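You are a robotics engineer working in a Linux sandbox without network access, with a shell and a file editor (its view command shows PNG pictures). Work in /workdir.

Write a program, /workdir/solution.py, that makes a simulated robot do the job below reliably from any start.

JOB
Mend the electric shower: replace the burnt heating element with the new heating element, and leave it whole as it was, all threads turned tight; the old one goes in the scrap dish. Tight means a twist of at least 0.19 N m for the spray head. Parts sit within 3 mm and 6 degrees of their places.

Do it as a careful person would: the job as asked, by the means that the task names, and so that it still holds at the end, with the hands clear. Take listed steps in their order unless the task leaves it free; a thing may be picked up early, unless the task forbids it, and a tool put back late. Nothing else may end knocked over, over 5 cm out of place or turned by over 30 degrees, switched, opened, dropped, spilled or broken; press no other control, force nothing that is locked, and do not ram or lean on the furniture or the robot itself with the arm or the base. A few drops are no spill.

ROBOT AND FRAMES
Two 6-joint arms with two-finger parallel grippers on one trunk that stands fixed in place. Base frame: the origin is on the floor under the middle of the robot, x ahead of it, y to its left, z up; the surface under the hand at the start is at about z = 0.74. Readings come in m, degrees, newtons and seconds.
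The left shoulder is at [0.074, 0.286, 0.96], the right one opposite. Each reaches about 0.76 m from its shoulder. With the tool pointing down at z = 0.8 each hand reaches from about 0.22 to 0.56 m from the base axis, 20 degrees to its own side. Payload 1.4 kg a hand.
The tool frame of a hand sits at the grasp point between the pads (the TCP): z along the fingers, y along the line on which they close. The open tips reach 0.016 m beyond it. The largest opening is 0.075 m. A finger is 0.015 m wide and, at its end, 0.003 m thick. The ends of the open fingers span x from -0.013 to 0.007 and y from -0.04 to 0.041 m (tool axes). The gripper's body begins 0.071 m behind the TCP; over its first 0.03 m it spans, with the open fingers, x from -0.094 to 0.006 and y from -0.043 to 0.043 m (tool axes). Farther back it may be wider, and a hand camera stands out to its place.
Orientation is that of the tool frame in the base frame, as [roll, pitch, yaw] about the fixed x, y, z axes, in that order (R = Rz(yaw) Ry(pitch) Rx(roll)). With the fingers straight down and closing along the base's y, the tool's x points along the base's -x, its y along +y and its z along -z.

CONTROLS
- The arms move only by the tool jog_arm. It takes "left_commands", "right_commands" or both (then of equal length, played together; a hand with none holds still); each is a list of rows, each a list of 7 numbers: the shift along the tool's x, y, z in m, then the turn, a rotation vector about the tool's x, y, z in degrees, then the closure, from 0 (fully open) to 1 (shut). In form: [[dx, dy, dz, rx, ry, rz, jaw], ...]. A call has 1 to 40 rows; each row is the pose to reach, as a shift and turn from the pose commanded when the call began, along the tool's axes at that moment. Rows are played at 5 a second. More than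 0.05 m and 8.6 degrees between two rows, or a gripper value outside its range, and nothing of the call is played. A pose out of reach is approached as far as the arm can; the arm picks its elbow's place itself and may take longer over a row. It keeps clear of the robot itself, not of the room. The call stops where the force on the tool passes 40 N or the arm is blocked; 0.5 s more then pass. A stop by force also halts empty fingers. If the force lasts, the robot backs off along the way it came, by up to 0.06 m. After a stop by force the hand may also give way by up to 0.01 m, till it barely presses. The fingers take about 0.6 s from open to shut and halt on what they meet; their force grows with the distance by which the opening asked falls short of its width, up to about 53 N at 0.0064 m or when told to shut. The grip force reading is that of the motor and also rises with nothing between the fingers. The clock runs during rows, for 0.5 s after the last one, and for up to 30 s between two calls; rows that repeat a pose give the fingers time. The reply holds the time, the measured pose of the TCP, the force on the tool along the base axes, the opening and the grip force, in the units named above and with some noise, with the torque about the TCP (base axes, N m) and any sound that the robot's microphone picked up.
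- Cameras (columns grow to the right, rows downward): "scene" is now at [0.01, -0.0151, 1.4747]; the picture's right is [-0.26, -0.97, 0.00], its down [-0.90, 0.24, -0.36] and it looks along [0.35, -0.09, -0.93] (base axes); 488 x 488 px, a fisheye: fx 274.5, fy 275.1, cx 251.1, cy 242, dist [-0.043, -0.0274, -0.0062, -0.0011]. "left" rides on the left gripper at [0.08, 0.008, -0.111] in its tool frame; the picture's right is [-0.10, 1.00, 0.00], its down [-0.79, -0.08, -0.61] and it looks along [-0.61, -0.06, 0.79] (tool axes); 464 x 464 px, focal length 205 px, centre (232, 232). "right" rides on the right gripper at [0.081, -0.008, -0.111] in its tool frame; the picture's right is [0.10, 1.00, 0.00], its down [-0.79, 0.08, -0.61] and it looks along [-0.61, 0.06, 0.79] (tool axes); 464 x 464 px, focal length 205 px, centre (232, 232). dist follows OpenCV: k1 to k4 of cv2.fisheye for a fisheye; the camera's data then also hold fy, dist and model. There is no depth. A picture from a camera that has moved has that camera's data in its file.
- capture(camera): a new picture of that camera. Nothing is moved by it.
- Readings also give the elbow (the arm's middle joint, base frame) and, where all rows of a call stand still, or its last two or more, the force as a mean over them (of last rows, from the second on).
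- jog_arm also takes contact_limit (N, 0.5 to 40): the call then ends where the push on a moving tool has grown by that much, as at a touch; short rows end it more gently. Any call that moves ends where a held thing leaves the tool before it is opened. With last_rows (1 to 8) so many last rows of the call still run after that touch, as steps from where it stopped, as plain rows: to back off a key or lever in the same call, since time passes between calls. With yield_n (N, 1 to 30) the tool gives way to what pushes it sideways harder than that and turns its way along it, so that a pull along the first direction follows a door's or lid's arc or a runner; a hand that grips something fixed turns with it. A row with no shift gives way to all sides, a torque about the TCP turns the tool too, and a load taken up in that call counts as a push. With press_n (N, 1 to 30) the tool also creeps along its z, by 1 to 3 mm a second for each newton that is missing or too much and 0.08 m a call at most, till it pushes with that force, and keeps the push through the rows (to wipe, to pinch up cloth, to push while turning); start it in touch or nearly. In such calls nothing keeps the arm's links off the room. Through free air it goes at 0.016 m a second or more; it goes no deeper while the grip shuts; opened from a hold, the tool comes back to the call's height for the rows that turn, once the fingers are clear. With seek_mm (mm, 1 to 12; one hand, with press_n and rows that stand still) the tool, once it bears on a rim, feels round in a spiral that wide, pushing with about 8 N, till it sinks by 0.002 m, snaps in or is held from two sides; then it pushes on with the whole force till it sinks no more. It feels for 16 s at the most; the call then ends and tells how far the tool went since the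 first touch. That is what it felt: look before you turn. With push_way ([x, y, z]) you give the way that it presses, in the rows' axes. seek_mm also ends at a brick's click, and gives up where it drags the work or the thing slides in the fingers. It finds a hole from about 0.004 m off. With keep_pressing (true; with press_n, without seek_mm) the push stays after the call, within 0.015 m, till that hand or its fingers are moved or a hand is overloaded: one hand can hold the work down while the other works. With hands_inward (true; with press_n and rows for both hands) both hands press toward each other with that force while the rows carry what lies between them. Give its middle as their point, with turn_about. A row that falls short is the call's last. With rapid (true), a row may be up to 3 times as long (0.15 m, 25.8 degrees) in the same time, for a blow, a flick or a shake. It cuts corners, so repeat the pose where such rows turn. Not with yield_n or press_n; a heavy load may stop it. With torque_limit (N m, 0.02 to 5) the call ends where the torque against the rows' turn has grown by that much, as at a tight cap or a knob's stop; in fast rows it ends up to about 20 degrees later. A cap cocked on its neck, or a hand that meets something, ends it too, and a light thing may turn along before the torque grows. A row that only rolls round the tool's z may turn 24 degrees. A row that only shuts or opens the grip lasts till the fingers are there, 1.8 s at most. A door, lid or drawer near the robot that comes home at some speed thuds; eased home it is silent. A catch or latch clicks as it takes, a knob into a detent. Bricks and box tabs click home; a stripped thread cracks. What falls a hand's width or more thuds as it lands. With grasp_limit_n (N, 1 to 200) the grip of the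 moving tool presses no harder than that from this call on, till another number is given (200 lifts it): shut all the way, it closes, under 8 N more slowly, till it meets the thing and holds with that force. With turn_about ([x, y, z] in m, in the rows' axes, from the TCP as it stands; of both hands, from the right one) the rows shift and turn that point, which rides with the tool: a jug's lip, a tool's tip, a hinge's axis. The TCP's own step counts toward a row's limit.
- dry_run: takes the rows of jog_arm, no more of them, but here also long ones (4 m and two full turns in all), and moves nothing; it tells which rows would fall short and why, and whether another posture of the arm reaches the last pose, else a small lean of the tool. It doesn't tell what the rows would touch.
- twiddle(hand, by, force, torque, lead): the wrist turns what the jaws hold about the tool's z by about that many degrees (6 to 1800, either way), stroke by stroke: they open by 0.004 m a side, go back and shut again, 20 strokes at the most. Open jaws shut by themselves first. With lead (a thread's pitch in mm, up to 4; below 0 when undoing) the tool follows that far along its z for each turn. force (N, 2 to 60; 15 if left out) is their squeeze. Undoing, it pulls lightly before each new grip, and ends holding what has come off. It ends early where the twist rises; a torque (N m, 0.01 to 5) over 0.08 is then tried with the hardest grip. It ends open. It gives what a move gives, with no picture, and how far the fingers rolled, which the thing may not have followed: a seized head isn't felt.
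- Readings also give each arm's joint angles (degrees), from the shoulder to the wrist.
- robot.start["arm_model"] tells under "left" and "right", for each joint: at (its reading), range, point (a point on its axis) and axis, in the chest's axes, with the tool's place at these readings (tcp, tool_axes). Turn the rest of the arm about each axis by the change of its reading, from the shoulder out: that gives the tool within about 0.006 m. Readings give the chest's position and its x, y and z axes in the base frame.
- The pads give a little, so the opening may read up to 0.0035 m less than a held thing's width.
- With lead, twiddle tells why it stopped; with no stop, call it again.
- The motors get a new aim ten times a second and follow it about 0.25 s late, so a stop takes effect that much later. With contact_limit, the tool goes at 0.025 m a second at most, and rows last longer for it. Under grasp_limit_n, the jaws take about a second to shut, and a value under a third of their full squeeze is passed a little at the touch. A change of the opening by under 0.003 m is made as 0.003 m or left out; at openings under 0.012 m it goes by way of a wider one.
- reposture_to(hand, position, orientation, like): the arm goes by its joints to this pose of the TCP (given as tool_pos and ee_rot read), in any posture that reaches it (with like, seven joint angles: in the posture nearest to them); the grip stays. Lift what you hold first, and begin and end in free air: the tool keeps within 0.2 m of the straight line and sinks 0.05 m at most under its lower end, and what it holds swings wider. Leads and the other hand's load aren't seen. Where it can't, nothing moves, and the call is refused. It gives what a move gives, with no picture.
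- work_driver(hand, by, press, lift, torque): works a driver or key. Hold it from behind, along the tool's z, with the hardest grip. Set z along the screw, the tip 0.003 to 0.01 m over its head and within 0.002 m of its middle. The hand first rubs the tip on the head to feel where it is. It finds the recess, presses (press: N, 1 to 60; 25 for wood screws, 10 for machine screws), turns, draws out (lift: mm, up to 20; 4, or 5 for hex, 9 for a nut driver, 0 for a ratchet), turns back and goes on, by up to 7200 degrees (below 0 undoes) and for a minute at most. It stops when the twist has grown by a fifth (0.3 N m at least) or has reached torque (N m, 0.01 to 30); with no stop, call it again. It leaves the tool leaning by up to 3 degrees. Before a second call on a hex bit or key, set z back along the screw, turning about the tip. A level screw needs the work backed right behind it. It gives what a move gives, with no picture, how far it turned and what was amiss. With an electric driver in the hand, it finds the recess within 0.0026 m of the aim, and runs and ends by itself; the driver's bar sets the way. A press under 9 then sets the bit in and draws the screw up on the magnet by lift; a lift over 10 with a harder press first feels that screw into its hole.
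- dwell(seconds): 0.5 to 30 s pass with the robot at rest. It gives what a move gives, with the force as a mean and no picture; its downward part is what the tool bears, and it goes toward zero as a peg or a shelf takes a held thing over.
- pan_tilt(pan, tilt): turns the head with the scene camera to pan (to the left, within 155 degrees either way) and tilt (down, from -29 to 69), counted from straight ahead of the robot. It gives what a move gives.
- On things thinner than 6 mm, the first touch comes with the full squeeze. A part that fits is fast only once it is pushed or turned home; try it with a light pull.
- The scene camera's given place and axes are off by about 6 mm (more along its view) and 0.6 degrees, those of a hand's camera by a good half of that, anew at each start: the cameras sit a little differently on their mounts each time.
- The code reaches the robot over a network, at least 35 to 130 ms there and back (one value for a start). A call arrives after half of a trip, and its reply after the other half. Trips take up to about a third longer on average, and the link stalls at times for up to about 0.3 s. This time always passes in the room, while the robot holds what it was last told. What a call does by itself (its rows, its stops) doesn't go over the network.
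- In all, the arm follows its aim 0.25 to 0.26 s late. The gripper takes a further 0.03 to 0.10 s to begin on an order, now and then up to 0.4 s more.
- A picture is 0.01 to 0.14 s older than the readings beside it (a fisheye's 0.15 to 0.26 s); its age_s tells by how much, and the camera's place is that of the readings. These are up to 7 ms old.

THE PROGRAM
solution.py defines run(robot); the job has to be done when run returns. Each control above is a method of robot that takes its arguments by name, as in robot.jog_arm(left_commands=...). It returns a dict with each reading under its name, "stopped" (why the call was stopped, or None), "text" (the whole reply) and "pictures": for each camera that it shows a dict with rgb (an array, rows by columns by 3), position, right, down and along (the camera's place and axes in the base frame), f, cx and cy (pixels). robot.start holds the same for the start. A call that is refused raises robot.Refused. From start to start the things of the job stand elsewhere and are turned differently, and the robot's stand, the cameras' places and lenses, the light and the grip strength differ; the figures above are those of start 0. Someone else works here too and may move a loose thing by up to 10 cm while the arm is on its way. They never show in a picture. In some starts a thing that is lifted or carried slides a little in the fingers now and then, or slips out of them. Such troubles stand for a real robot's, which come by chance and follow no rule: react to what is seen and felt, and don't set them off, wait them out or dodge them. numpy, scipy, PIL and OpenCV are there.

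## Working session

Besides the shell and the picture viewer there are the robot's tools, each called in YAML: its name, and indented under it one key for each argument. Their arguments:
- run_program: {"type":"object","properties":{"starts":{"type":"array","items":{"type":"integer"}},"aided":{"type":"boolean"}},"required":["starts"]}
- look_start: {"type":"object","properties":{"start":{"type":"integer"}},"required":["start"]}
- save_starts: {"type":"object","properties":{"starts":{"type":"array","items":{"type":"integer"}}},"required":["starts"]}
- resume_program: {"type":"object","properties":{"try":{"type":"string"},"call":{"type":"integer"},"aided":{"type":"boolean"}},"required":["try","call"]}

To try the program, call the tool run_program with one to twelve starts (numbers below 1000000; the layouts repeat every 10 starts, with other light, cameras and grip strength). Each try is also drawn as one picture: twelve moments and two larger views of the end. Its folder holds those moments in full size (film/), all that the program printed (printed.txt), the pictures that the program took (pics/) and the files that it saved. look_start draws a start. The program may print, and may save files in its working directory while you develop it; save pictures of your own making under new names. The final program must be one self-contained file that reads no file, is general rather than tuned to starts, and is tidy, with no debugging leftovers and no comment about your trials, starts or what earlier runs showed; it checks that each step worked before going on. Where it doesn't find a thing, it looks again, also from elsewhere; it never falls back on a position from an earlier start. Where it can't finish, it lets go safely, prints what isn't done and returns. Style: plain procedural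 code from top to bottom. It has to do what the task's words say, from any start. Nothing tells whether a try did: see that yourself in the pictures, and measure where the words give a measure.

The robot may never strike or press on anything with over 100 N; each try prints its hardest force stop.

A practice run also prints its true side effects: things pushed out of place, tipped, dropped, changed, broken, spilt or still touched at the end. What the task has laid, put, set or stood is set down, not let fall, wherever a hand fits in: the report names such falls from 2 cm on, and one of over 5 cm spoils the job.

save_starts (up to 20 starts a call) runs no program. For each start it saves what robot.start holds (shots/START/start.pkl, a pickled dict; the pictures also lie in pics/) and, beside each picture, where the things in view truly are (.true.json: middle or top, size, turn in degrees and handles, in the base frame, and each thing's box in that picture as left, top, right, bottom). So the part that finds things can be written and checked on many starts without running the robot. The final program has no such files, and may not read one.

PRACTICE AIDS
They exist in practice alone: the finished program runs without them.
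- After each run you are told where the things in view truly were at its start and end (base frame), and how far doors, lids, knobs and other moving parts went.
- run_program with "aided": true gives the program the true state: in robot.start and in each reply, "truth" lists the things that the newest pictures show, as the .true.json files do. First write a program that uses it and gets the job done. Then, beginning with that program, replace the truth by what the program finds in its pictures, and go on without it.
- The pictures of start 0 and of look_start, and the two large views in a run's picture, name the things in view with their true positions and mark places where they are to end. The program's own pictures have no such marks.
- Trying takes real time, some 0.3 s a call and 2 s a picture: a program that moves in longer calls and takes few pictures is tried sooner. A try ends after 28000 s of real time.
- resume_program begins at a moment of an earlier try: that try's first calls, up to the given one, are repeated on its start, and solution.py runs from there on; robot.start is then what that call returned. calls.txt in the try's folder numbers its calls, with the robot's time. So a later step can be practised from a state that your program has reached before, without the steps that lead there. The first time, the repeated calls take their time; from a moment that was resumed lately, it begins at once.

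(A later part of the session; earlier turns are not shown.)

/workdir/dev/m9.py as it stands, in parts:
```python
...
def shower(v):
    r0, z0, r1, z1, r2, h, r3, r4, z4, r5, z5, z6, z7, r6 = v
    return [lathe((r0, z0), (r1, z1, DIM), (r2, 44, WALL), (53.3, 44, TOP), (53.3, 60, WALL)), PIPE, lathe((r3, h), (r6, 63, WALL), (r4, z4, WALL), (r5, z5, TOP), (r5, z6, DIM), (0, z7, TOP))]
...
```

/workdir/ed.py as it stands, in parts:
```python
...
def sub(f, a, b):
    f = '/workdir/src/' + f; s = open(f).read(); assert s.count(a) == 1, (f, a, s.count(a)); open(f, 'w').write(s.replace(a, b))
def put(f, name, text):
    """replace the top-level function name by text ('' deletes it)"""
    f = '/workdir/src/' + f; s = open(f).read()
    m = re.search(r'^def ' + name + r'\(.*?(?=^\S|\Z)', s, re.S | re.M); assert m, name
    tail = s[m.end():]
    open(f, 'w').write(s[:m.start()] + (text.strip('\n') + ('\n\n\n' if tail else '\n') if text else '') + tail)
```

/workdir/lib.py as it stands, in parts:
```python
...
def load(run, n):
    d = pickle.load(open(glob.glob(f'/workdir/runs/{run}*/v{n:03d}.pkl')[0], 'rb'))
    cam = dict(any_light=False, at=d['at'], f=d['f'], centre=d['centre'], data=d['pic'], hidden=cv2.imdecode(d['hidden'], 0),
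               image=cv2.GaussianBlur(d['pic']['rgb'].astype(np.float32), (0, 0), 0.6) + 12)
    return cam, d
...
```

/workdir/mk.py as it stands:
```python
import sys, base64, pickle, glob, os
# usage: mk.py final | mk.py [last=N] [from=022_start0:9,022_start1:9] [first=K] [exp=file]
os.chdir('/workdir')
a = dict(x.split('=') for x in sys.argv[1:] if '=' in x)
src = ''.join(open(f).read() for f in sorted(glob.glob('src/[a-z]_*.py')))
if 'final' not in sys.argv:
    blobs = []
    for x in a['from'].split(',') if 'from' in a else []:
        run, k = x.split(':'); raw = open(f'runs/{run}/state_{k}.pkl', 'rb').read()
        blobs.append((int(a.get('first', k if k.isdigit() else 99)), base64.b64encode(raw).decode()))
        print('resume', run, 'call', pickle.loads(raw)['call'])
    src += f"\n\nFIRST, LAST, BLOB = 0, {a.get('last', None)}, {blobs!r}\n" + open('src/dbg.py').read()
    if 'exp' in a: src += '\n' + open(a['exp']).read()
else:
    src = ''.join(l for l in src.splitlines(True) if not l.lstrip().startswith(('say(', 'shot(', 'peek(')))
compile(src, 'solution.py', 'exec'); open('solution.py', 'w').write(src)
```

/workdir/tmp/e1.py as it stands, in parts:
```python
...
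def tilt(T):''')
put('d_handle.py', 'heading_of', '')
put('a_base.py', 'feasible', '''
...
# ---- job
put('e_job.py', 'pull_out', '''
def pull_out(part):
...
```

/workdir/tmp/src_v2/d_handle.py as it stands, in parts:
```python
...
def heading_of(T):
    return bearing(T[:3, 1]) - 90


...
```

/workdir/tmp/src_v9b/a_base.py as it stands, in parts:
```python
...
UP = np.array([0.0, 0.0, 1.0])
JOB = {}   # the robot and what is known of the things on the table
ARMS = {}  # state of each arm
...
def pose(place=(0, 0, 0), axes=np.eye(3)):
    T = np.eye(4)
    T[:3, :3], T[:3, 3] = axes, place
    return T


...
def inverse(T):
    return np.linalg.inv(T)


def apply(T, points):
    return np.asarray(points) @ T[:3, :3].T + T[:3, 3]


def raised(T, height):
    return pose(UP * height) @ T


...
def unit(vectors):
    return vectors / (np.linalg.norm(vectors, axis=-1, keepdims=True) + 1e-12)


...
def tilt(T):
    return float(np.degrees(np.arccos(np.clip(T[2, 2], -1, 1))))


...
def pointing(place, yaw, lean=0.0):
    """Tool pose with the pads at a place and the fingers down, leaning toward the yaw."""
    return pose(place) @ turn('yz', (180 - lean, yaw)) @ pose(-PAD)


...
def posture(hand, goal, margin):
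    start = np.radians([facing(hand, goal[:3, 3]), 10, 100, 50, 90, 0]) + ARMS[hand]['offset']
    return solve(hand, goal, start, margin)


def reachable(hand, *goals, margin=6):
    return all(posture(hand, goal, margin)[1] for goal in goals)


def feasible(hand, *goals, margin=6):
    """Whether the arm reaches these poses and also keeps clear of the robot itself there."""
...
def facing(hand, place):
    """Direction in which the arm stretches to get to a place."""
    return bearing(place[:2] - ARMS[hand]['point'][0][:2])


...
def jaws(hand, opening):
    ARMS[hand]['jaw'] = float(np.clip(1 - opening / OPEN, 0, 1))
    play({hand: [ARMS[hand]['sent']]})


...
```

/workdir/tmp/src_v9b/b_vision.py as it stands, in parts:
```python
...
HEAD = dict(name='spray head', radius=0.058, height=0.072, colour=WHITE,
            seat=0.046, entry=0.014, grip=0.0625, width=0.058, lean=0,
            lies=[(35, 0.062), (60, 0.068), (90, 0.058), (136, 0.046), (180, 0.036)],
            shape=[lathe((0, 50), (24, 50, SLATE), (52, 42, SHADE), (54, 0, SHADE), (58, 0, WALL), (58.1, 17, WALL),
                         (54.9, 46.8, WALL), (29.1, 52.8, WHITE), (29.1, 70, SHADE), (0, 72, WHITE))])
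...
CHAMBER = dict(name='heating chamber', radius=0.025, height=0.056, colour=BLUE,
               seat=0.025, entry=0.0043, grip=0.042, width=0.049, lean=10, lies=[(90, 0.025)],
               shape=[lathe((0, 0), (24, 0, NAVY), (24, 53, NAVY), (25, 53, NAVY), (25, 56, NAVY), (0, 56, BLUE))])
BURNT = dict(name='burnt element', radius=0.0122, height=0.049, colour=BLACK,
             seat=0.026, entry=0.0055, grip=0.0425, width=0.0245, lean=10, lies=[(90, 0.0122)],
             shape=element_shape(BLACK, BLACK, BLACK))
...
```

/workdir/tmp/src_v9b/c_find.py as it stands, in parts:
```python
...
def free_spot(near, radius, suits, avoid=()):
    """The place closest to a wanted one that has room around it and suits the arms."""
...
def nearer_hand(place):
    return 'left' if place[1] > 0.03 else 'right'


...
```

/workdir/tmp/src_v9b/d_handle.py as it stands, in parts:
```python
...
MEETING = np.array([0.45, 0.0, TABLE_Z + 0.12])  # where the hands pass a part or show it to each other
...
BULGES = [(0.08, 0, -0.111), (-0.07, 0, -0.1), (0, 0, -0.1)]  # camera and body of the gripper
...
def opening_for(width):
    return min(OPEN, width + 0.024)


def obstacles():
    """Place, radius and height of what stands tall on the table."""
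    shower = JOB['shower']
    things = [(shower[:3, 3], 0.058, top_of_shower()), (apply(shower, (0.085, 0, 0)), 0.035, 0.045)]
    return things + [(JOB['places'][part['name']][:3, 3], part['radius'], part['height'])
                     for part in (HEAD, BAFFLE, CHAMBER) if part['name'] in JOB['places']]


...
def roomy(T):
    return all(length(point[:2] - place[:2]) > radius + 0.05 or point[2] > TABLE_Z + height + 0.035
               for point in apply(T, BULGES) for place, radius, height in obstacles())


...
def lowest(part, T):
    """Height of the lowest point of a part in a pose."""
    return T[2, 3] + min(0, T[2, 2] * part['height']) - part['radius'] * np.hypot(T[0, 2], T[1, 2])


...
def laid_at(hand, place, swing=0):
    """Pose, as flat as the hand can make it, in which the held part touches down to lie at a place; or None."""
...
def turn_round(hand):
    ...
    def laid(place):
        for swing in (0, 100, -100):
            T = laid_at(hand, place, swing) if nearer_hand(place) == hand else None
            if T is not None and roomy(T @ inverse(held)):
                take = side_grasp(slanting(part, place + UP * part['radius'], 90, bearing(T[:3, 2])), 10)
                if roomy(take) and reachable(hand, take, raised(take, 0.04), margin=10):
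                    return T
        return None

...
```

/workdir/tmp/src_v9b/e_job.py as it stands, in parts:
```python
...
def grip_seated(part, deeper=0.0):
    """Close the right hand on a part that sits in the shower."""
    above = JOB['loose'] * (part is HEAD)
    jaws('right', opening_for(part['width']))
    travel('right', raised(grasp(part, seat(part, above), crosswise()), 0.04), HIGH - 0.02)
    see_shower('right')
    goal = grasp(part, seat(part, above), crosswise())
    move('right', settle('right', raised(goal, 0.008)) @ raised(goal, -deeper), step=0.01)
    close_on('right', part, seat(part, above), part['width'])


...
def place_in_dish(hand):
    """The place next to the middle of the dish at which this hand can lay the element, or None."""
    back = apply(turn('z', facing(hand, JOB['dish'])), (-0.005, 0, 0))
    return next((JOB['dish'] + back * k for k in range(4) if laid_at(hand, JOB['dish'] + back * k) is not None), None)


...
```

```bash
cd /workdir && cat > tmp/t4.py <<'E'
from lib import *
for s in range(77,89):
    st=pickle.load(open(f'runs/068_start{s}/state_8.pkl','rb')); s9=pickle.load(open(f'runs/068_start{s}/state_9.pkl','rb'))
    JOB.update(st['job']); ARMS.update(st['arms']); JOB['fitted']=[]; ARMS['right']['part']=BURNT
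    dish=s9['job']['dish']; held=ARMS['right']['held']; out=[]
    for swing in (0,-15,15,-30,30,-45,45):
        T=laid_at('right',dish,swing)
        if T is None: out.append(f'{swing}: -'); continue
        G=T@inverse(held); c=apply(inverse(JOB['shower']),apply(G,BULGES[0]))*1000
        out.append(f'{swing}: t{tilt(T):.0f} {"ok" if roomy(G) else "NO"} {c.round()}')
    print(s,dish[:2]*1000,' | '.join(out))
E
python3 - < tmp/t4.py; grep -h "scrap/lay [lr] n5" runs/056*/log.txt | cut -c1-150
```

```text
77 [477.6 223.4] 0: t40 NO [140. -59.  49.] | -15: t40 ok [174. -43.  49.] | 15: t40 ok [111. -84.  49.] | -30: t40 ok [212. -36.  49.] | 30: t40 ok [  89. -115.   49.] | -45: - | 45: -
78 [472.5 203.5] 0: t40 NO [127. -40.  52.] | -15: t40 NO [161. -23.  52.] | 15: t40 NO [ 98. -65.  52.] | -30: t40 ok [199. -16.  53.] | 30: t40 ok [ 77. -96.  52.] | -45: - | 45: -
79 [526.7 171.6] 0: t40 NO [ 86. -67.  46.] | -15: t40 NO [121. -54.  46.] | 15: t40 NO [ 55. -89.  46.] | -30: t40 ok [159. -51.  46.] | 30: t40 ok [  30. -118.   46.] | -45: - | 45: -
80 [479.4 189.5] 0: t40 NO [120. -24.  49.] | -15: t40 NO [152.  -4.  49.] | 15: t40 NO [ 94. -51.  49.] | -30: t40 ok [188.   7.  50.] | 30: t40 NO [ 76. -85.  49.] | -45: t40 ok [226.   8.  50.] | 45: t40 ok [  68. -121.   49.]
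81 [508.5 191.5] 0: t40 NO [106. -61.  47.] | -15: t40 NO [142. -46.  47.] | 15: t40 NO [ 76. -84.  47.] | -30: t40 ok [179. -41.  47.] | 30: t40 ok [  52. -114.   47.] | -45: - | 45: -
82 [529.5 116.5] 0: t40 NO [ 43. -48.  47.] | -15: t40 NO [ 79. -38.  46.] | 15: t40 NO [ 11. -68.  47.] | -30: t40 NO [117. -37.  46.] | 30: t40 NO [-15. -96.  47.] | -45: t40 NO [154. -46.  46.] | 45: t40 ok [ -34. -129.   47.]
83 [493.  247.5] 0: t40 ok [163. -65.  48.] | -15: - | 15: - | -30: - | 30: - | -45: - | 45: -
84 [483.1 182. ] 0: t40 NO [106. -23.  47.] | -15: t40 NO [139.  -4.  47.] | 15: t40 NO [ 79. -49.  47.] | -30: t40 ok [176.   6.  46.] | 30: t40 NO [ 60. -82.  46.] | -45: t40 ok [214.   6.  46.] | 45: t40 ok [  50. -118.   46.]
85 [513.  128.8] 0: t40 NO [ 60. -44.  48.] | -15: t40 NO [ 95. -30.  48.] | 15: t40 NO [ 30. -68.  48.] | -30: t40 NO [133. -25.  48.] | 30: t40 NO [  6. -98.  48.] | -45: t40 ok [170. -30.  48.] | 45: t40 ok [  -8. -133.   48.]
86 [466.  296.2] 0: - | -15: - | 15: - | -30: - | 30: - | -45: - | 45: -
87 [491.1 215.3] 0: t40 NO [135. -43.  50.] | -15: t40 ok [167. -23.  49.] | 15: t40 NO [110. -71.  50.] | -30: t40 ok [203. -11.  49.] | 30: t40 ok [  93. -105.   50.] | -45: - | 45: -
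88 [478.5 199. ] 0: t40 NO [122. -45.  52.] | -15: t40 NO [157. -29.  52.] | 15: t40 NO [ 93. -70.  52.] | -30: t40 ok [194. -22.  52.] | 30: t40 ok [  71. -101.   52.] | -45: - | 45: -
  #168 t253 scrap/lay r n5 p[482.4 244.8 786.3] lag[ 0.6 -0.4  1.9][-0.1  0.1 -0.1] F[1.4, 2.1, -0.1] T[-0.05, 0.06, 0.04] w0.0239 
  #174 t262 scrap/lay r n5 p[474.3 190.5 789. ] lag[ 1.3 -0.6  3.6][ 0.  -0.1 -0. ] F[-0.5, -0.1, 1.1] T[-0.02, 0.02, -0.03] w0.0242 
  #167 t254 scrap/lay r n5 p[513.  134.4 805.3] lag[ 6.2  9.1 28.5][ 2.3 -1.6 -0.3] F[0.2, 0.5, 6.1] T[-0.61, 0.62, -0.13] w0.024 
  #254 t385 scrap/lay l n5 p[463.4 284.2 778.2] lag[-2.2 -1.7  3. ][-0.  -0.1  0.5] F[0.0, -0.6, 0.9] T[0.0, 0.07, 0.0] w0.0239 
  #176 t259 scrap/lay r n5 p[484.4 213.3 780.8] lag[ 1.1 -0.2  3.5][-0.   0.  -0.2] F[0.0, -0.7, 0.3] T[0.0, 0.0, -0.01] w0.0239 
  #175 t256 scrap/lay r n5 p[473.2 209.2 797.9] lag[ 1.3 -1.8  2.3][-0.1  0.2 -0.4] F[0.3, -0.4, 0.8] T[0.02, -0.01, 0.01] w0.0237 
  #174 t261 scrap/lay r n5 p[514.3 192.1 810.7] lag[-1.9  0.7  2.1][-0.1  0.2 -0. ] F[-2.9, -1.9, -0.1] T[0.0, -0.01, -0.02] w0.024 
  #177 t261 scrap/lay r n5 p[482.8 185.2 789.2] lag[-0.4 -1.8  2.8][-0.3  0.2 -0.3] F[-2.7, -2.9, 0.2] T[0.0, 0.03, -0.01] w0.0238 
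  #169 t260 scrap/lay r n5 p[507.2 191.5 796.5] lag[ 1.9 -2.6  2.6][-0.3  0.2 -0.3] F[-1.1, -1.6, 0.2] T[-0.04, 0.03, -0.02] w0.0238 
  #180 t258 scrap/lay r n5 p[530.8 126.8 806.8] lag[ 5.4  5.7 24.9][ 1.6 -1.7 -0.3] F[-0.8, -0.8, 4.0] T[-0.46, 0.49, -0.1] w0.0238 
  #190 t271 scrap/lay r n5 p[472.5 188.1 786.3] lag[-0.  -1.2  3. ][-0.   0.1 -0. ] F[0.0, -0.5, 0.2] T[-0.05, 0.02, -0.03] w0.0242 
  #197 t300 scrap/lay l n5 p[469.1 289.1 776.6] lag[1.2 0.6 2.3][ 0.  -0.3 -0.1] F[0.0, -0.1, 0.9] T[0.02, 0.03, 0.01] w0.0236 
```

```bash
cd /workdir && cat > scan.py <<'E'
import re,glob,sys,collections
import numpy as np
st=collections.defaultdict(list)
for pat in sys.argv[1:]:
  for f in sorted(glob.glob(f'runs/{pat}*/log.txt')):
    for l in open(f):
        m=re.match(r'\s+#(\d+) t\d+ (\S*) ([lr]) n(\d+) p\[(.*?)\] lag\[(.*?)\]\[(.*?)\] F\[(.*?)\] T\[(.*?)\]',l)
        if not m: continue
        v=lambda s: np.array([float(x) for x in s.replace(',',' ').split()])
        st[m[2]+' '+m[3]].append((np.linalg.norm(v(m[6])),np.linalg.norm(v(m[7])),np.linalg.norm(v(m[8])),np.linalg.norm(v(m[9])),f.split('/')[1][1:].replace('_start','s')+'#'+m[1]))
for k,v in sorted(st.items()):
    a=np.array([x[:4] for x in v]); med=np.median(a,0); mx=a.max(0)
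    if mx[3]>0.3 or mx[1]>1.8 or mx[2]>15:
        print(f'{k[-44:]:44} n{len(v):4} lag {med[0]:4.1f}/{mx[0]:4.0f} rot {med[1]:.1f}/{mx[1]:.1f} F {med[2]:4.1f}/{mx[2]:4.1f} T {med[3]:.2f}/{mx[3]:.2f}', v[a[:,3].argmax()][4])
E
python3 scan.py 056 068
```

```text
bring_closer/carry_shower r                  n 100 lag  4.8/ 110 rot 0.9/26.0 F  3.4/ 7.8 T 0.06/0.23 68s85#27
close_on/grip/jaws r                         n 227 lag  2.4/  18 rot 0.3/3.6 F  1.5/ 4.7 T 0.06/0.35 68s79#338
fit_part/hook_on_head r                      n  96 lag  7.8/  18 rot 0.8/2.0 F  4.3/ 7.9 T 0.19/0.33 68s79#316
fit_part/push_home l                         n  46 lag 42.9/  83 rot 5.2/11.0 F 11.6/24.3 T 0.08/0.63 68s88#259
fit_part/push_home r                         n 161 lag 36.8/  73 rot 5.2/10.5 F 11.7/23.1 T 0.10/0.64 68s87#261
get_clear r                                  n  12 lag  3.5/  24 rot 0.4/2.2 F  1.5/ 4.5 T 0.06/0.26 68s82#189
get_clear/jaws r                             n  15 lag  1.5/   8 rot 0.2/5.4 F  1.1/ 4.2 T 0.02/0.53 68s82#188
get_clear/relax r                            n  15 lag  1.6/  11 rot 0.1/5.9 F  0.9/ 3.2 T 0.03/0.33 68s82#187
grip_anew/grip/jaws r                        n 408 lag  2.7/   5 rot 0.4/1.0 F  1.2/ 4.6 T 0.09/0.35 68s79#69
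lay/let_go/jaws r                            n  31 lag  3.6/  33 rot 0.3/2.9 F  1.0/ 4.8 T 0.03/0.80 56s65#168
park/set_down/carry r                        n  76 lag  2.2/ 235 rot 0.3/43.9 F  1.2/ 2.9 T 0.05/0.10 56s65#134
pull_out l                                   n 135 lag 72.4/ 171 rot 14.1/33.6 F  9.5/20.5 T 0.16/0.46 56s68#164
pull_out r                                   n 135 lag 19.9/  66 rot 2.7/8.8 F  6.7/20.3 T 0.13/0.65 68s82#174
pull_out/grip_seated/settle r                n 106 lag  4.0/  16 rot 0.5/3.2 F  1.4/ 4.7 T 0.05/0.22 56s66#147
pull_out/watch_shower/jaws l                 n  48 lag  4.7/  17 rot 0.7/3.7 F  1.0/ 2.3 T 0.04/0.15 68s80#173
pull_out/watch_shower/travel l               n  48 lag  2.4/   7 rot 0.3/2.4 F  1.2/ 2.8 T 0.05/0.09 68s86#233
put_back/carry_shower r                      n 102 lag  4.1/ 134 rot 0.6/11.2 F  4.0/ 9.4 T 0.06/0.14 68s77#435
scrap/lay r                                  n  41 lag  6.4/  31 rot 0.6/2.8 F  1.8/ 6.1 T 0.06/0.88 56s65#167
scrap/pick_up r                              n   1 lag 11.8/  12 rot 1.8/1.8 F  4.7/ 4.7 T 0.13/0.13 56s66#228
scrap/pick_up/settle r                       n   5 lag 10.6/  14 rot 1.5/2.1 F  2.0/ 3.5 T 0.05/0.09 56s66#225
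screw_on_head/grip_anew/jaws r               n 192 lag  3.6/   9 rot 0.8/2.2 F  1.0/ 5.2 T 0.04/0.12 68s88#402
screw_on_head/relax r                        n  24 lag  2.0/   2 rot 0.4/0.6 F  1.5/ 5.0 T 0.13/0.32 68s83#365
screw_on_head/stroke r                       n 217 lag  4.3/   8 rot 1.0/52.4 F  3.5/ 7.9 T 0.22/0.58 68s86#466
screw_on_head/twist_tight/stroke r           n 185 lag  3.4/   6 rot 2.9/4.9 F  2.6/ 5.9 T 0.40/0.77 68s79#378
take_off_chamber/pull_out l                  n 153 lag 88.4/ 167 rot 17.6/32.8 F 10.6/21.9 T 0.16/0.61 56s68#131
take_off_chamber/pull_out r                  n 153 lag 25.6/  58 rot 3.3/7.0 F  7.8/21.0 T 0.17/0.74 68s80#136
take_off_chamber/pull_out/grip_seated r      n  24 lag  7.7/  21 rot 1.0/4.3 F  1.9/ 5.0 T 0.10/0.34 56s64#123
take_off_head/unscrew_head/stroke r          n 240 lag  4.9/   7 rot 1.1/1.7 F  2.4/ 6.4 T 0.19/0.46 68s81#73
```

```bash
cd /workdir && grep -h "pull_out/grip_seated r" runs/068*/log.txt | cut -c1-160; grep -B5 -A3 "#123 " runs/056_start64/log.txt | cut -c1-190;  grep -B3 -A4 "#147 " runs/056_start66/log.txt | cut -c1-190
```

```text
  #182 t268 take_off_chamber/pull_out/grip_seated r n2 p[382.8 -47.1 812.3] lag[3.7 1.9 5.2][ 0.4 -0.7 -0.2] F[0.0, -2.3, 0.9] T[0.1, 0.0, -0.01] w0.0725 
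  #217 t307 pull_out/grip_seated r n3 p[377.8 -50.3 807.1] lag[0.3 0.2 2.7][ 0.4 -0.2 -0.3] F[0.3, 0.7, 0.7] T[-0.03, 0.06, -0.02] w0.049 
  #122 t202 take_off_chamber/pull_out/grip_seated r n2 p[393.1 -28.1 817. ] lag[1.9 1.8 5.4][ 0.9 -0.6 -0.3] F[0.4, -0.4, -0.5] T[0.05, 0.07, -0.01] w0.0725 
  #155 t238 pull_out/grip_seated r n3 p[387.7 -28.7 812. ] lag[-0.1  1.5  2.5][ 0.6  0.2 -0.1] F[-1.2, -1.8, 1.9] T[-0.04, 0.02, -0.02] w0.049 
  #124 t198 take_off_chamber/pull_out/grip_seated r n2 p[399.4 -12.2 824.8] lag[ 0.3 -0.2  8.3][ 0.3 -0.3  0.4] F[-0.1, -0.3, 0.3] T[-0.01, 0.03, 0.0] w0.0731 
  #158 t230 pull_out/grip_seated r n3 p[398.   -8.  816.2] lag[-1.5  2.3  3.2][ 0.3 -0.1  0.5] F[-1.9, -2.8, 0.3] T[0.07, -0.02, -0.01] w0.0489 
  #125 t206 take_off_chamber/pull_out/grip_seated r n2 p[390.7 -40.3 813.8] lag[4.6 2.5 5.5][ 0.8 -0.7 -0.2] F[0.1, -0.6, 1.1] T[0.04, 0.04, -0.07] w0.0726 
  #162 t242 pull_out/grip_seated r n3 p[388.8 -43.6 809.4] lag[0.8 0.8 2.6][0.3 0.2 0.2] F[-0.1, -1.0, 0.8] T[0.01, 0.03, 0.0] w0.0489 
  #126 t198 take_off_chamber/pull_out/grip_seated r n2 p[399.6 -29.8 815.3] lag[0.2 1.  4.7][0.8 0.  0.1] F[0.5, 0.1, 0.9] T[0.04, 0.07, -0.05] w0.0726 
  #161 t234 pull_out/grip_seated r n3 p[396.1 -27.  813.8] lag[-0.9  0.3  4.6][ 0.4 -0.3 -0.1] F[1.8, 1.0, 0.2] T[0.04, 0.02, -0.01] w0.049 
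  #126 t202 take_off_chamber/pull_out/grip_seated r n2 p[377.9 -28.8 813.4] lag[ 0.9 -0.2  5.7][0.2 0.  0. ] F[0.9, 1.3, 2.8] T[0.15, -0.01, 0.01] w0.0725 
  #163 t237 pull_out/grip_seated r n2 p[377.  -25.2 808.7] lag[-0.4  2.   3.2][ 0.3 -0.3  0.4] F[0.4, -0.2, 0.3] T[-0.01, 0.04, 0.02] w0.0487 
  #127 t201 take_off_chamber/pull_out/grip_seated r n2 p[376.2 -37.  812.8] lag[-1.5 -1.9  4. ][-0.3  0.2  0.2] F[0.2, -0.8, 1.8] T[-0.01, 0.05, 0.02] w0.0731 
  #162 t235 pull_out/grip_seated r n3 p[378.2 -35.6 808. ] lag[-0.3 -0.   1.7][ 0.3 -0.1  0.2] F[-3.4, -2.4, 0.7] T[0.02, -0.01, 0.01] w0.049 
  #126 t213 take_off_chamber/pull_out/grip_seated r n2 p[390.4 -28.1 813.9] lag[ 9.3  6.8 10. ][ 1.6 -2.1 -0.5] F[1.0, -1.3, 1.5] T[0.2, 0.08, -0.07] w0.0728 
  #162 t250 pull_out/grip_seated r n3 p[387.  -25.8 809.5] lag[-0.7  1.8  4.1][ 0.4 -0.2  0.3] F[1.2, 1.4, 0.6] T[-0.05, 0.04, -0.03] w0.049 
  #127 t206 take_off_chamber/pull_out/grip_seated r n2 p[386.2 -40.8 812.9] lag[15.6  9.3 11.4][ 2.6 -3.4 -0.7] F[1.5, -0.6, 2.6] T[0.09, 0.24, -0.17] w0.0726 
  #166 t245 pull_out/grip_seated r n2 p[376.3 -39.2 809.3] lag[0.7 0.4 2.3][ 0.3 -0.3 -0.1] F[-1.5, -1.6, 0.3] T[-0.04, 0.03, -0.03] w0.0489 
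  #145 t217 take_off_chamber/pull_out/grip_seated r n2 p[377.1 -51.3 810.7] lag[4.7 2.4 6.8][ 0.8 -1.1 -0.1] F[0.4, -0.1, 1.3] T[0.0, 0.03, 0.0] w0.0728 
  #217 t299 pull_out/grip_seated r n3 p[366.4 -48.3 804.6] lag[0.5 2.3 3.6][ 0.5 -0.1  0.1] F[-1.6, -0.1, -1.0] T[0.02, -0.01, -0.01] w0.0484 
  #125 t199 take_off_chamber/pull_out/grip_seated r n2 p[381.3 -36.5 811.8] lag[4.2 2.4 6. ][ 0.9 -0.6  0.3] F[0.0, -1.0, -0.3] T[0.06, -0.01, 0.04] w0.0726 
  #161 t232 pull_out/grip_seated r n3 p[375.5 -37.5 806.3] lag[1.6 1.1 3.1][0.7 0.1 0.2] F[0.1, -0.9, 1.4] T[0.0, 0.05, -0.02] w0.0489 
  #122 t200 take_off_chamber/pull_out/grip_seated r n2 p[389.4 -27.2 817.3] lag[2.1 0.8 6. ][ 0.7 -0.7 -0.2] F[-0.6, -1.2, 1.3] T[0.07, 0.1, -0.04] w0.0725 
  #161 t241 pull_out/grip_seated r n2 p[385.9 -29.  812.7] lag[0.4 0.3 3.1][ 0.1 -0.3  0.3] F[0.1, -0.2, 0.4] T[-0.02, 0.0, 0.0] w0.0489 
  #118 t200 pull_out/grip_seated/travel r n17 p[392.7 -37.2 857.2] lag[ 0.8 -0.6  4.5][ 0.2 -0.  -0.1] F[0.6, 0.1, 1.1] T[-0.02, -0.01, 0.01] w0.0725 
v19 pull_out/grip_seated/see_shower share 0.76 [387.9 -38.  740.2] yaw101.1 tilt[-0.1 -0.6]
  #120 t202 pull_out/grip_seated/settle r n2 p[392.8 -35.8 830.3] lag[0.3 1.3 4.3][ 0.2 -0.   0.2] F[0.7, 1.3, 1.0] T[0.02, 0.01, 0.03] w0.0725 
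  #121 t203 pull_out/grip_seated/settle r n2 p[391.7 -36.  825.7] lag[-0.5  2.1  3.2][ 0.2 -0.1  0.3] F[-0.3, -1.5, 0.8] T[0.06, -0.01, 0.04] w0.0725 
  #122 t204 pull_out/grip_seated/settle r n2 p[393.1 -37.  825.8] lag[0.3 1.9 3.1][ 0.4 -0.1  0.2] F[-0.5, 0.5, 0.2] T[0.01, 0.01, 0.01] w0.0725 
  #123 t205 take_off_chamber/pull_out/grip_seated r n2 p[393.3 -37.  815.8] lag[0.8 2.  9.1][ 0.6 -0.4  0. ] F[-2.4, -2.0, 3.3] T[0.3, 0.17, 0.01] w0.0725 
  #124 t206 close_on/grip/jaws r n1 p[392.9 -36.8 816. ] lag[0.4 2.2 9.3][ 0.4 -0.3  0.2] F[0.7, -0.7, 4.1] T[0.08, 0.05, 0.1] w0.0491 
  #126 t208 take_off_chamber/pull_out l n3 p[374.   23.3 771.8] lag[ 23.5 -24.2  30.4][-6.1 -6.2 -1.9] F[-0.6, -0.7, 7.7] T[-0.07, -0.06, 0.02] w0.0261 
  #126 t208 take_off_chamber/pull_out r n3 p[395.  -39.  817.4] lag[-7.5  5.1 -8.3][0.8 1.7 0.3] F[-0.8, 2.2, -2.3] T[-0.01, 0.09, -0.01] w0.0491 
v26 pull_out/grip_seated/see_shower share 0.76 [387.2 -42.1 739.6] yaw101.7 tilt[-0.1 -0.1]
  #145 t237 pull_out/grip_seated/settle r n2 p[375.3 -46.2 828.7] lag[1.1 1.5 6.1][ 0.4 -0.3 -0.1] F[-1.3, -1.6, 0.2] T[-0.04, 0.05, -0.02] w0.073 
  #146 t238 pull_out/grip_seated/settle r n2 p[375.7 -46.4 823.7] lag[2.4 2.5 6.1][ 1.  -1.  -0.1] F[0.1, -1.4, 1.6] T[0.13, 0.09, -0.02] w0.073 
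  #147 t239 pull_out/grip_seated/settle r n2 p[375.3 -47.1 823.3] lag[3.2 2.8 6.6][ 1.  -1.3 -0. ] F[1.7, 0.7, 1.1] T[0.2, 0.09, 0.02] w0.073 
  #148 t240 pull_out/grip_seated/settle r n2 p[374.9 -47.1 822.9] lag[3.7 3.3 6.8][ 1.1 -1.3 -0.2] F[-0.2, -0.2, 0.3] T[0.03, 0.07, -0.03] w0.073 
  #149 t241 take_off_chamber/pull_out/grip_seated r n2 p[377.1 -46.6 809.1] lag[6.7 4.4 9.2][ 1.3 -1.9 -0.4] F[-0.8, -1.7, 2.3] T[0.25, 0.04, -0.05] w0.073 
  #150 t243 close_on/grip/jaws r n1 p[376.7 -46.1 808.2] lag[6.3 4.9 8.3][ 1.6 -1.7 -0.2] F[-0.3, 0.5, 3.1] T[0.05, -0.01, 0.01] w0.049 
  #152 t244 take_off_chamber/pull_out l n3 p[358.   22.1 766.3] lag[ 23.9 -29.6  31.8][-6.9 -6.1 -1.5] F[0.6, -1.6, 8.1] T[-0.01, 0.14, 0.03] w0.0262 
```

```bash
cd /workdir && python3 - <<'E'
from ed import *
sub('e_job.py','''    """Close the right hand on a part that sits in the shower."""
    above = JOB['loose'] * (part is HEAD)
    jaws('right', opening_for(part['width']))
''','''    """Close the right hand on a part that sits in the shower; beside the chamber the left hand leaves little room."""
    above = JOB['loose'] * (part is HEAD)
    jaws('right', opening_for(part['width']) - 0.012 * (part is CHAMBER))
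''')
put('d_handle.py','laid_at','''def laid_at(hand, place, swings=(0, -15, 15, -30, 30, -45, 45, 55)):
    """Pose, as flat as the hand has room to make it, in which the held part touches down to lie at a place; or None."""
    part, held = ARMS[hand]['part'], ARMS[hand]['held']
    leans = sorted(range(-15, 51, 5), key=lambda lean: abs((pointing(place, 0, lean) @ held)[2, 2]))[:4]
    for T in (pointing(place, facing(hand, place) + swing, lean) @ held for lean in leans for swing in swings):
        T = pose(place - 0.02 * unit(T[:3, 2] * (1, 1, 0)) + UP * (T[2, 3] - lowest(part, T)), T[:3, :3])
        if roomy(T @ inverse(held)) and reachable(hand, T @ inverse(held), raised(T, 0.04) @ inverse(held), margin=4):
            return T
    return None
''')
sub('d_handle.py','''            T = laid_at(hand, place, swing) if nearer_hand(place) == hand else None
            if T is not None and roomy(T @ inverse(held)):
''','''            T = laid_at(hand, place, [swing]) if nearer_hand(place) == hand else None
            if T is not None:
''')
E
cat > tmp/t4.py <<'E'
from lib import *
import time
for f in sorted(glob.glob('runs/068*')+glob.glob('runs/056*')):
    st=pickle.load(open(f'{f}/state_8.pkl','rb')); s9=pickle.load(open(f'{f}/state_9.pkl','rb'))
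    JOB.update(st['job']); ARMS.update(st['arms']); JOB['fitted']=[]; ARMS['right']['part']=BURNT
    dish=JOB['dish']=s9['job']['dish']; held=ARMS['right']['held']; t0=time.time()
    p=place_in_dish('right')
    if p is None:
        def suits(place): return nearer_hand(place) != 'right' and abs(place[1] - 0.03) > 0.03 and laid_at('right', place) is not None
        avoid = [(place, 0.08) for place, _, _ in obstacles()] + [(JOB['dish'], 0.08)]
        p=free_spot(MEETING, 0.06, suits, avoid); print('pass',end=' ')
    T=laid_at('right',p); G=T@inverse(held)
    print(f[-2:],dish[:2]*1000,(p-dish)[:2]*1000,round(tilt(T)),round(heading_of(G)-facing('right',p)),apply(inverse(JOB['shower']),apply(G,BULGES[0]))*1000,np.degrees(posture('right',G,4)[0]),round(time.time()-t0,1))
print(np.degrees(ARMS['right']['limits']).T)
E
python3 - < tmp/t4.py
```

```text
63 [493.9 243.9] [0. 0.] 40 0 [159.8 -52.2  51.1] [51.4 80.6 31.  18.3 90.  -0. ] 0.0
64 [470.7 191.8] [0. 0.] 40 -30 [185.6   3.9  48.1] [ 55.7  66.8  57.9  11.2 116.5  24.7] 0.0
65 [505.9 132.3] [0. 0.] 40 -45 [170.9 -27.2  45.6] [ 52.1  68.5  53.1  22.7 127.7  40.5] 0.0
pass 66 [472.9 300.7] [  37.1 -240.7] 40 45 [ -60.8 -102.7   46. ] [ 30.   57.7  75.3  11.8  51.9 -41.2] 0.8
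67 [500.4 208.9] [0. 0.] 40 -30 [197.7 -20.5  47.1] [ 54.4  79.2  32.8  23.7 116.3  24.5] 0.0
68 [482.  197.5] [0. 0.] 40 -30 [194.1   0.5  49. ] [ 55.2  70.6  50.4  14.8 116.4  24.7] 0.0
69 [520.4 182.8] [0. 0.] 40 15 [ 54.5 -97.9  49. ] [ 43.7  70.4  51.7   9.2  76.5 -11.6] 0.0
70 [487.4 182.3] [0. 0.] 40 -30 [179.4  -1.2  49.5] [ 54.1  68.1  55.2  12.7 116.5  24.8] 0.0
71 [518.8 182.4] [0. 0.] 40 -30 [169.9 -23.9  45.5] [ 51.8  76.5  38.7  20.6 116.3  24.5] 0.0
72 [531.  120.1] [0. 0.] 40 45 [  -3.5 -140.8   47.5] [ 33.9  72.5  44.8  27.   52.4 -40.3] 0.0
74 [484.1 179.2] [0. 0.] 40 -30 [176.6  -4.   49.9] [ 54.1  66.4  58.7  10.8 116.5  24.7] 0.0
pass 76 [472.5 299.8] [  37.5 -239.8] 40 45 [-55.6 -95.9  45.4] [ 29.9  58.2  75.   11.6  51.9 -41.2] 0.8
77 [477.6 223.4] [0. 0.] 40 -15 [174.2 -43.1  49.2] [ 54.3  71.2  50.2  10.  103.6  11.7] 0.0
78 [472.5 203.5] [0. 0.] 40 -30 [198.7 -15.8  52.5] [ 56.4  70.   51.2  14.8 116.5  24.8] 0.0
79 [526.7 171.6] [0. 0.] 40 -30 [159.  -50.8  46.2] [ 50.8  75.   41.2  19.6 116.4  24.6] 0.0
80 [479.4 189.5] [0. 0.] 40 -30 [188.3   7.1  49.6] [ 55.1  68.2  55.   12.7 116.5  24.7] 0.0
81 [508.5 191.5] [0. 0.] 40 -30 [179.5 -41.5  47. ] [ 53.2  75.9  39.6  20.4 116.5  24.7] 0.0
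82 [529.5 116.5] [0. 0.] 40 45 [ -33.5 -129.2   46.8] [ 33.7  71.2  47.3  25.7  52.3 -40.4] 0.0
83 [493.  247.5] [0. 0.] 40 0 [163.5 -64.9  48.2] [51.8 83.1 26.1 20.8 90.1  0.1] 0.0
84 [483.1 182. ] [0. 0.] 40 -30 [175.9   5.8  46.5] [ 54.2  67.1  57.7  11.1 116.4  24.6] 0.0
85 [513.  128.8] [0. 0.] 40 -45 [170.3 -30.   47.5] [ 51.4  69.6  50.3  24.4 127.7  40.4] 0.0
pass 86 [466.  296.2] [  34.  -236.2] 40 45 [-73.6 -98.6  45.9] [ 30.5  56.1  78.8  10.   51.8 -41.3] 0.8
87 [491.1 215.3] [0. 0.] 40 -15 [167.4 -22.7  49.4] [ 52.9  72.   48.2  11.2 103.6  11.7] 0.0
88 [478.5 199. ] [0. 0.] 40 -30 [194.2 -22.   51.6] [ 55.6  69.7  51.8  14.4 116.5  24.7] 0.0
[[-148.  -88.    2.  -88.    2. -118.]
 [ 173.  118.  175.   88.  178.  118.]]
```

```bash
cd /workdir && python3 - <<'E'
from ed import *
sub('d_handle.py',"and reachable(hand, T @ inverse(held), raised(T, 0.04) @ inverse(held), margin=4):","and feasible(hand, raised(T, 0.04) @ inverse(held), T @ inverse(held), margin=4):")
E
rm -rf runs/056_start6[4689] runs/056_start7[1246] && python3 mk.py
```

```text
(no output)
```

run_program:
  starts: [89,90,91,92,93,94,95,96,97,98,75,202]
  aided: true

```text
start 89: the program ran to its end; ended at 569 s after 397 calls; force stops 0; side effects: none; picture: runs/069_start89/film.png
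truly, at the start (base frame, m): electric shower middle [0.513, -0.078, 0.77], turned -102.0 degrees; new heating element middle [0.473, -0.317, 0.771], turned -67.0 degrees; spray head middle [0.509, -0.095, 0.822], turned -102.0 degrees; scrap dish top [0.505, 0.179, 0.744], turned -69.0 degrees; card holder middle [0.473, -0.317, 0.747], turned -67.0 degrees; scrap dish middle [0.505, 0.179, 0.752], turned -69.0 degrees
truly, at the end (base frame, m): electric shower middle [0.51, -0.082, 0.77], turned -100.0 degrees; spray head middle [0.507, -0.099, 0.822], turned -25.0 degrees; burnt heating element middle [0.512, 0.191, 0.757], turned -70.0 degrees; scrap dish top [0.505, 0.179, 0.744], turned -69.0 degrees; card holder middle [0.471, -0.318, 0.747], turned -67.0 degrees; scrap dish middle [0.505, 0.179, 0.752], turned -69.0 degrees
The shower is mended.

start 90: the program ran to its end; ended at 604 s after 428 calls; force stops 0; side effects: none; picture: runs/069_start90/film.png
truly, at the start (base frame, m): electric shower middle [0.537, -0.132, 0.77], turned -80.0 degrees; new heating element middle [0.512, -0.335, 0.771], turned -67.0 degrees; spray head middle [0.54, -0.15, 0.822], turned -80.0 degrees; scrap dish top [0.483, 0.173, 0.744], turned -76.0 degrees; card holder middle [0.512, -0.335, 0.747], turned -67.0 degrees; scrap dish middle [0.483, 0.173, 0.752], turned -76.0 degrees
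truly, at the end (base frame, m): electric shower middle [0.53, -0.133, 0.77], turned -80.0 degrees; spray head middle [0.533, -0.15, 0.822], turned -6.0 degrees; burnt heating element middle [0.487, 0.193, 0.756], turned -77.0 degrees; scrap dish top [0.483, 0.172, 0.744], turned -76.0 degrees; card holder middle [0.509, -0.334, 0.747], turned -67.0 degrees; scrap dish middle [0.483, 0.172, 0.752], turned -76.0 degrees
truly, parts that move: kitchen light switch slides from 0 (shut) to 4 (open) mm: -0 at the start, -0 to -0 on the way, -0 at the end
The shower is mended.

start 91: the program ran to its end; ended at 486 s after 397 calls; force stops 0; side effects: none; picture: runs/069_start91/film.png
truly, at the start (base frame, m): electric shower middle [0.499, -0.131, 0.77], turned -97.0 degrees; new heating element middle [0.526, -0.285, 0.752], turned -91.0 degrees; spray head middle [0.497, -0.148, 0.822], turned -97.0 degrees; scrap dish top [0.508, 0.172, 0.744], turned -88.0 degrees; card holder middle [0.457, -0.311, 0.747], turned -88.0 degrees; scrap dish middle [0.508, 0.172, 0.752], turned -88.0 degrees
truly, at the end (base frame, m): electric shower middle [0.383, -0.015, 0.77], turned -74.0 degrees; baffle plate middle [0.373, -0.407, 0.752], turned -109.0 degrees; new heating element middle [0.388, -0.032, 0.791], turned -73.0 degrees; heating chamber middle [0.359, 0.428, 0.768], turned 151.0 degrees; spray head middle [0.34, -0.26, 0.776], turned -6.0 degrees; burnt heating element middle [0.503, 0.179, 0.757], turned -73.0 degrees; scrap dish top [0.508, 0.172, 0.744], turned -88.0 degrees; card holder middle [0.457, -0.311, 0.747], turned -88.0 degrees; scrap dish middle [0.508, 0.172, 0.752], turned -88.0 degrees
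truly, parts that move: kitchen light switch slides from 0 (shut) to 4 (open) mm: -0 at the start, -0 to -0 on the way, -0 at the end
Trouble in the step "take off the heating chamber": a move was stopped: stopped in row 6 (right hand): the held thing left the tool; the commanded pose is now the measured one
Trouble in the step "fit the heating chamber": the heating chamber is not where it was
Trouble in the step "fit the heating chamber": the heating chamber is not where it was
Trouble in the step "fit the heating chamber": the heating chamber is not where it was
Trouble in the step "fit the heating chamber": the heating chamber is not where it was
Not done: fit the heating chamber, fit the baffle plate, put on the spray head, screw the spray head tight, put the shower back, take the hands away

start 92: the program ran to its end; ended at 441 s after 338 calls; force stops 0; side effects: none; picture: runs/069_start92/film.png
truly, at the start (base frame, m): electric shower middle [0.514, -0.123, 0.77], turned -72.0 degrees; new heating element middle [0.494, -0.371, 0.771], turned -103.0 degrees; spray head middle [0.52, -0.14, 0.822], turned -72.0 degrees; scrap dish top [0.525, 0.112, 0.744], turned -111.0 degrees; card holder middle [0.494, -0.371, 0.747], turned -103.0 degrees; scrap dish middle [0.525, 0.112, 0.752], turned -111.0 degrees
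truly, at the end (base frame, m): electric shower middle [0.372, -0.023, 0.77], turned -71.0 degrees; baffle plate middle [0.354, -0.416, 0.752], turned -107.0 degrees; new heating element middle [0.378, -0.04, 0.791], turned -73.0 degrees; heating chamber middle [0.561, -0.194, 0.768], turned -128.0 degrees; spray head middle [0.323, -0.265, 0.776], turned -6.0 degrees; burnt heating element middle [0.524, 0.119, 0.757], turned -6.0 degrees; scrap dish top [0.525, 0.112, 0.744], turned -111.0 degrees; card holder middle [0.493, -0.371, 0.747], turned -103.0 degrees; scrap dish middle [0.525, 0.112, 0.752], turned -111.0 degrees
truly, parts that move: kitchen light switch slides from 0 (shut) to 4 (open) mm: -0 at the start, -0 to -0 on the way, -0 at the end
Trouble in the step "fit the heating chamber": a move was stopped: stopped in row 7 (right hand): the held thing left the tool; the commanded pose is now the measured one
Trouble in the step "fit the heating chamber": the heating chamber is not to be found
Trouble in the step "fit the heating chamber": the heating chamber is not where it was
Trouble in the step "fit the heating chamber": the heating chamber is not where it was
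Not done: fit the heating chamber, fit the baffle plate, put on the spray head, screw the spray head tight, put the shower back, take the hands away

start 93: the program ran to its end; ended at 553 s after 387 calls; force stops 0; side effects: none; picture: runs/069_start93/film.png
truly, at the start (base frame, m): electric shower middle [0.504, -0.083, 0.77], turned -94.0 degrees; new heating element middle [0.464, -0.263, 0.771], turned -89.0 degrees; spray head middle [0.503, -0.101, 0.822], turned -94.0 degrees; scrap dish top [0.486, 0.239, 0.744], turned -64.0 degrees; card holder middle [0.464, -0.263, 0.747], turned -89.0 degrees; scrap dish middle [0.486, 0.239, 0.752], turned -64.0 degrees
truly, at the end (base frame, m): electric shower middle [0.498, -0.083, 0.77], turned -94.0 degrees; spray head middle [0.497, -0.101, 0.822], turned -19.0 degrees; burnt heating element middle [0.479, 0.246, 0.756], turned -47.0 degrees; scrap dish top [0.486, 0.239, 0.744], turned -64.0 degrees; card holder middle [0.461, -0.264, 0.747], turned -89.0 degrees; scrap dish middle [0.486, 0.239, 0.752], turned -64.0 degrees
truly, parts that move: kitchen light switch slides from 0 (shut) to 4 (open) mm: -0 at the start, -0 to -0 on the way, -0 at the end
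The shower is mended.

start 94: the program ran to its end; ended at 618 s after 439 calls; force stops 0; side effects: none; picture: runs/069_start94/film.png
truly, at the start (base frame, m): electric shower middle [0.518, -0.066, 0.77], turned -108.0 degrees; new heating element middle [0.417, -0.336, 0.752], turned 77.0 degrees; spray head middle [0.513, -0.083, 0.822], turned -108.0 degrees; scrap dish top [0.476, 0.182, 0.744], turned -101.0 degrees; scrap dish middle [0.476, 0.182, 0.752], turned -101.0 degrees; card holder middle [0.51, -0.271, 0.747], turned -104.0 degrees
truly, at the end (base frame, m): electric shower middle [0.51, -0.067, 0.77], turned -107.0 degrees; spray head middle [0.504, -0.084, 0.822], turned -33.0 degrees; burnt heating element middle [0.464, 0.183, 0.757], turned -69.0 degrees; scrap dish top [0.476, 0.182, 0.744], turned -101.0 degrees; scrap dish middle [0.476, 0.182, 0.752], turned -101.0 degrees; card holder middle [0.51, -0.271, 0.747], turned -104.0 degrees
truly, parts that move: kitchen light switch slides from 0 (shut) to 4 (open) mm: -0 at the start, -0 to -0 on the way, -0 at the end
The shower is mended.

start 95: the program ran to its end; ended at 585 s after 404 calls; force stops 0; side effects: none; picture: runs/069_start95/film.png
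truly, at the start (base frame, m): electric shower middle [0.493, -0.101, 0.77], turned -110.0 degrees; new heating element middle [0.497, -0.357, 0.771], turned -100.0 degrees; spray head middle [0.487, -0.117, 0.822], turned -110.0 degrees; scrap dish top [0.505, 0.119, 0.744], turned -93.0 degrees; card holder middle [0.497, -0.357, 0.747], turned -100.0 degrees; scrap dish middle [0.505, 0.119, 0.752], turned -93.0 degrees
truly, at the end (base frame, m): electric shower middle [0.49, -0.102, 0.77], turned -110.0 degrees; spray head middle [0.484, -0.119, 0.822], turned -35.0 degrees; burnt heating element middle [0.513, 0.128, 0.757], turned -93.0 degrees; scrap dish top [0.505, 0.119, 0.744], turned -93.0 degrees; card holder middle [0.494, -0.357, 0.747], turned -100.0 degrees; scrap dish middle [0.505, 0.119, 0.752], turned -93.0 degrees
truly, parts that move: kitchen light switch slides from 0 (shut) to 4 (open) mm: -0 at the start, -0 to -0 on the way, -0 at the end
The shower is mended.

start 96: the program ran to its end; ended at 666 s after 462 calls; force stops 0; side effects: none; picture: runs/069_start96/film.png
truly, at the start (base frame, m): electric shower middle [0.502, 0.048, 0.77], turned -88.0 degrees; new heating element middle [0.549, -0.175, 0.752], turned 57.0 degrees; spray head middle [0.502, 0.03, 0.822], turned -88.0 degrees; scrap dish top [0.475, 0.285, 0.744], turned -84.0 degrees; card holder middle [0.443, -0.194, 0.747], turned -93.0 degrees; scrap dish middle [0.475, 0.285, 0.752], turned -84.0 degrees
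truly, at the end (base frame, m): electric shower middle [0.497, 0.049, 0.77], turned -89.0 degrees; spray head middle [0.497, 0.031, 0.822], turned -13.0 degrees; burnt heating element middle [0.471, 0.287, 0.757], turned 86.0 degrees; scrap dish top [0.475, 0.285, 0.744], turned -84.0 degrees; scrap dish middle [0.475, 0.285, 0.752], turned -84.0 degrees; card holder middle [0.443, -0.194, 0.747], turned -93.0 degrees
truly, parts that move: kitchen light switch slides from 0 (shut) to 4 (open) mm: -0 at the start, -0 to -0 on the way, -0 at the end
The shower is mended.

start 97: the program ran to its end; ended at 585 s after 411 calls; force stops 0; side effects: none; picture: runs/069_start97/film.png
truly, at the start (base frame, m): electric shower middle [0.508, -0.085, 0.77], turned -103.0 degrees; new heating element middle [0.488, -0.265, 0.771], turned -115.0 degrees; spray head middle [0.505, -0.102, 0.822], turned -103.0 degrees; scrap dish top [0.482, 0.206, 0.744], turned -78.0 degrees; card holder middle [0.488, -0.265, 0.747], turned -115.0 degrees; scrap dish middle [0.482, 0.206, 0.752], turned -78.0 degrees
truly, at the end (base frame, m): electric shower middle [0.5, -0.086, 0.77], turned -102.0 degrees; spray head middle [0.496, -0.103, 0.822], turned -28.0 degrees; burnt heating element middle [0.48, 0.212, 0.757], turned -56.0 degrees; scrap dish top [0.482, 0.206, 0.744], turned -78.0 degrees; card holder middle [0.485, -0.264, 0.747], turned -115.0 degrees; scrap dish middle [0.482, 0.206, 0.752], turned -78.0 degrees
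truly, parts that move: kitchen light switch slides from 0 (shut) to 4 (open) mm: -0 at the start, -0 to -0 on the way, -0 at the end
The shower is mended.

start 98: the program ran to its end; ended at 727 s after 539 calls; force stops 0; side effects: none; picture: runs/069_start98/film.png
truly, at the start (base frame, m): electric shower middle [0.503, -0.029, 0.77], turned -105.0 degrees; new heating element middle [0.361, -0.157, 0.752], turned -30.0 degrees; spray head middle [0.498, -0.047, 0.822], turned -105.0 degrees; scrap dish top [0.479, 0.195, 0.744], turned -90.0 degrees; card holder middle [0.501, -0.256, 0.747], turned -87.0 degrees; scrap dish middle [0.479, 0.195, 0.752], turned -90.0 degrees
truly, at the end (base frame, m): electric shower middle [0.496, -0.03, 0.77], turned -105.0 degrees; spray head middle [0.492, -0.047, 0.822], turned -18.0 degrees; burnt heating element middle [0.474, 0.197, 0.757], turned -69.0 degrees; scrap dish top [0.479, 0.195, 0.744], turned -90.0 degrees; card holder middle [0.501, -0.256, 0.747], turned -87.0 degrees; scrap dish middle [0.479, 0.195, 0.752], turned -90.0 degrees
truly, parts that move: kitchen light switch slides from 0 (shut) to 4 (open) mm: -0 at the start, -0 to -0 on the way, -0 at the end
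Trouble in the step "bring the shower closer": a move was stopped: stopped in row 7 (right hand): the held thing left the tool; the commanded pose is now the measured one
Trouble in the step "fit the new element": the fingers missed the new element
Trouble in the step "fit the new element": the fingers missed the new element
Trouble in the step "put on the spray head": a move was stopped: stopped in row 5 (right hand): the held thing left the tool; the commanded pose is now the measured one
Trouble in the step "put on the spray head": the fingers missed the spray head
The shower is mended.

start 75: the program ran to its end; ended at 549 s after 383 calls; force stops 0; side effects: none; picture: runs/069_start75/film.png
truly, at the start (base frame, m): electric shower middle [0.493, -0.101, 0.77], turned -110.0 degrees; new heating element middle [0.497, -0.357, 0.771], turned -100.0 degrees; spray head middle [0.487, -0.117, 0.822], turned -110.0 degrees; scrap dish top [0.505, 0.119, 0.744], turned -93.0 degrees; card holder middle [0.497, -0.357, 0.747], turned -100.0 degrees; scrap dish middle [0.505, 0.119, 0.752], turned -93.0 degrees
truly, at the end (base frame, m): electric shower middle [0.489, -0.102, 0.77], turned -110.0 degrees; spray head middle [0.483, -0.119, 0.822], turned -36.0 degrees; burnt heating element middle [0.509, 0.133, 0.757], turned -96.0 degrees; scrap dish top [0.505, 0.119, 0.744], turned -93.0 degrees; card holder middle [0.494, -0.357, 0.747], turned -100.0 degrees; scrap dish middle [0.505, 0.119, 0.752], turned -93.0 degrees
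The shower is mended.

start 202: the program ran to its end; ended at 572 s after 383 calls; force stops 0; side effects: none; picture: runs/069_start202/film.png
truly, at the start (base frame, m): electric shower middle [0.514, -0.123, 0.77], turned -72.0 degrees; new heating element middle [0.494, -0.371, 0.771], turned -103.0 degrees; spray head middle [0.52, -0.14, 0.822], turned -72.0 degrees; scrap dish top [0.525, 0.112, 0.744], turned -111.0 degrees; card holder middle [0.494, -0.371, 0.747], turned -103.0 degrees; scrap dish middle [0.525, 0.112, 0.752], turned -111.0 degrees
truly, at the end (base frame, m): electric shower middle [0.51, -0.125, 0.77], turned -72.0 degrees; spray head middle [0.515, -0.142, 0.822], turned 2.0 degrees; burnt heating element middle [0.527, 0.121, 0.757], turned -94.0 degrees; scrap dish top [0.525, 0.112, 0.744], turned -111.0 degrees; card holder middle [0.491, -0.371, 0.747], turned -103.0 degrees; scrap dish middle [0.525, 0.112, 0.752], turned -111.0 degrees
truly, parts that move: kitchen light switch slides from 0 (shut) to 4 (open) mm: -0 at the start, -0 to -0 on the way, -0 at the end
The shower is mended.
```

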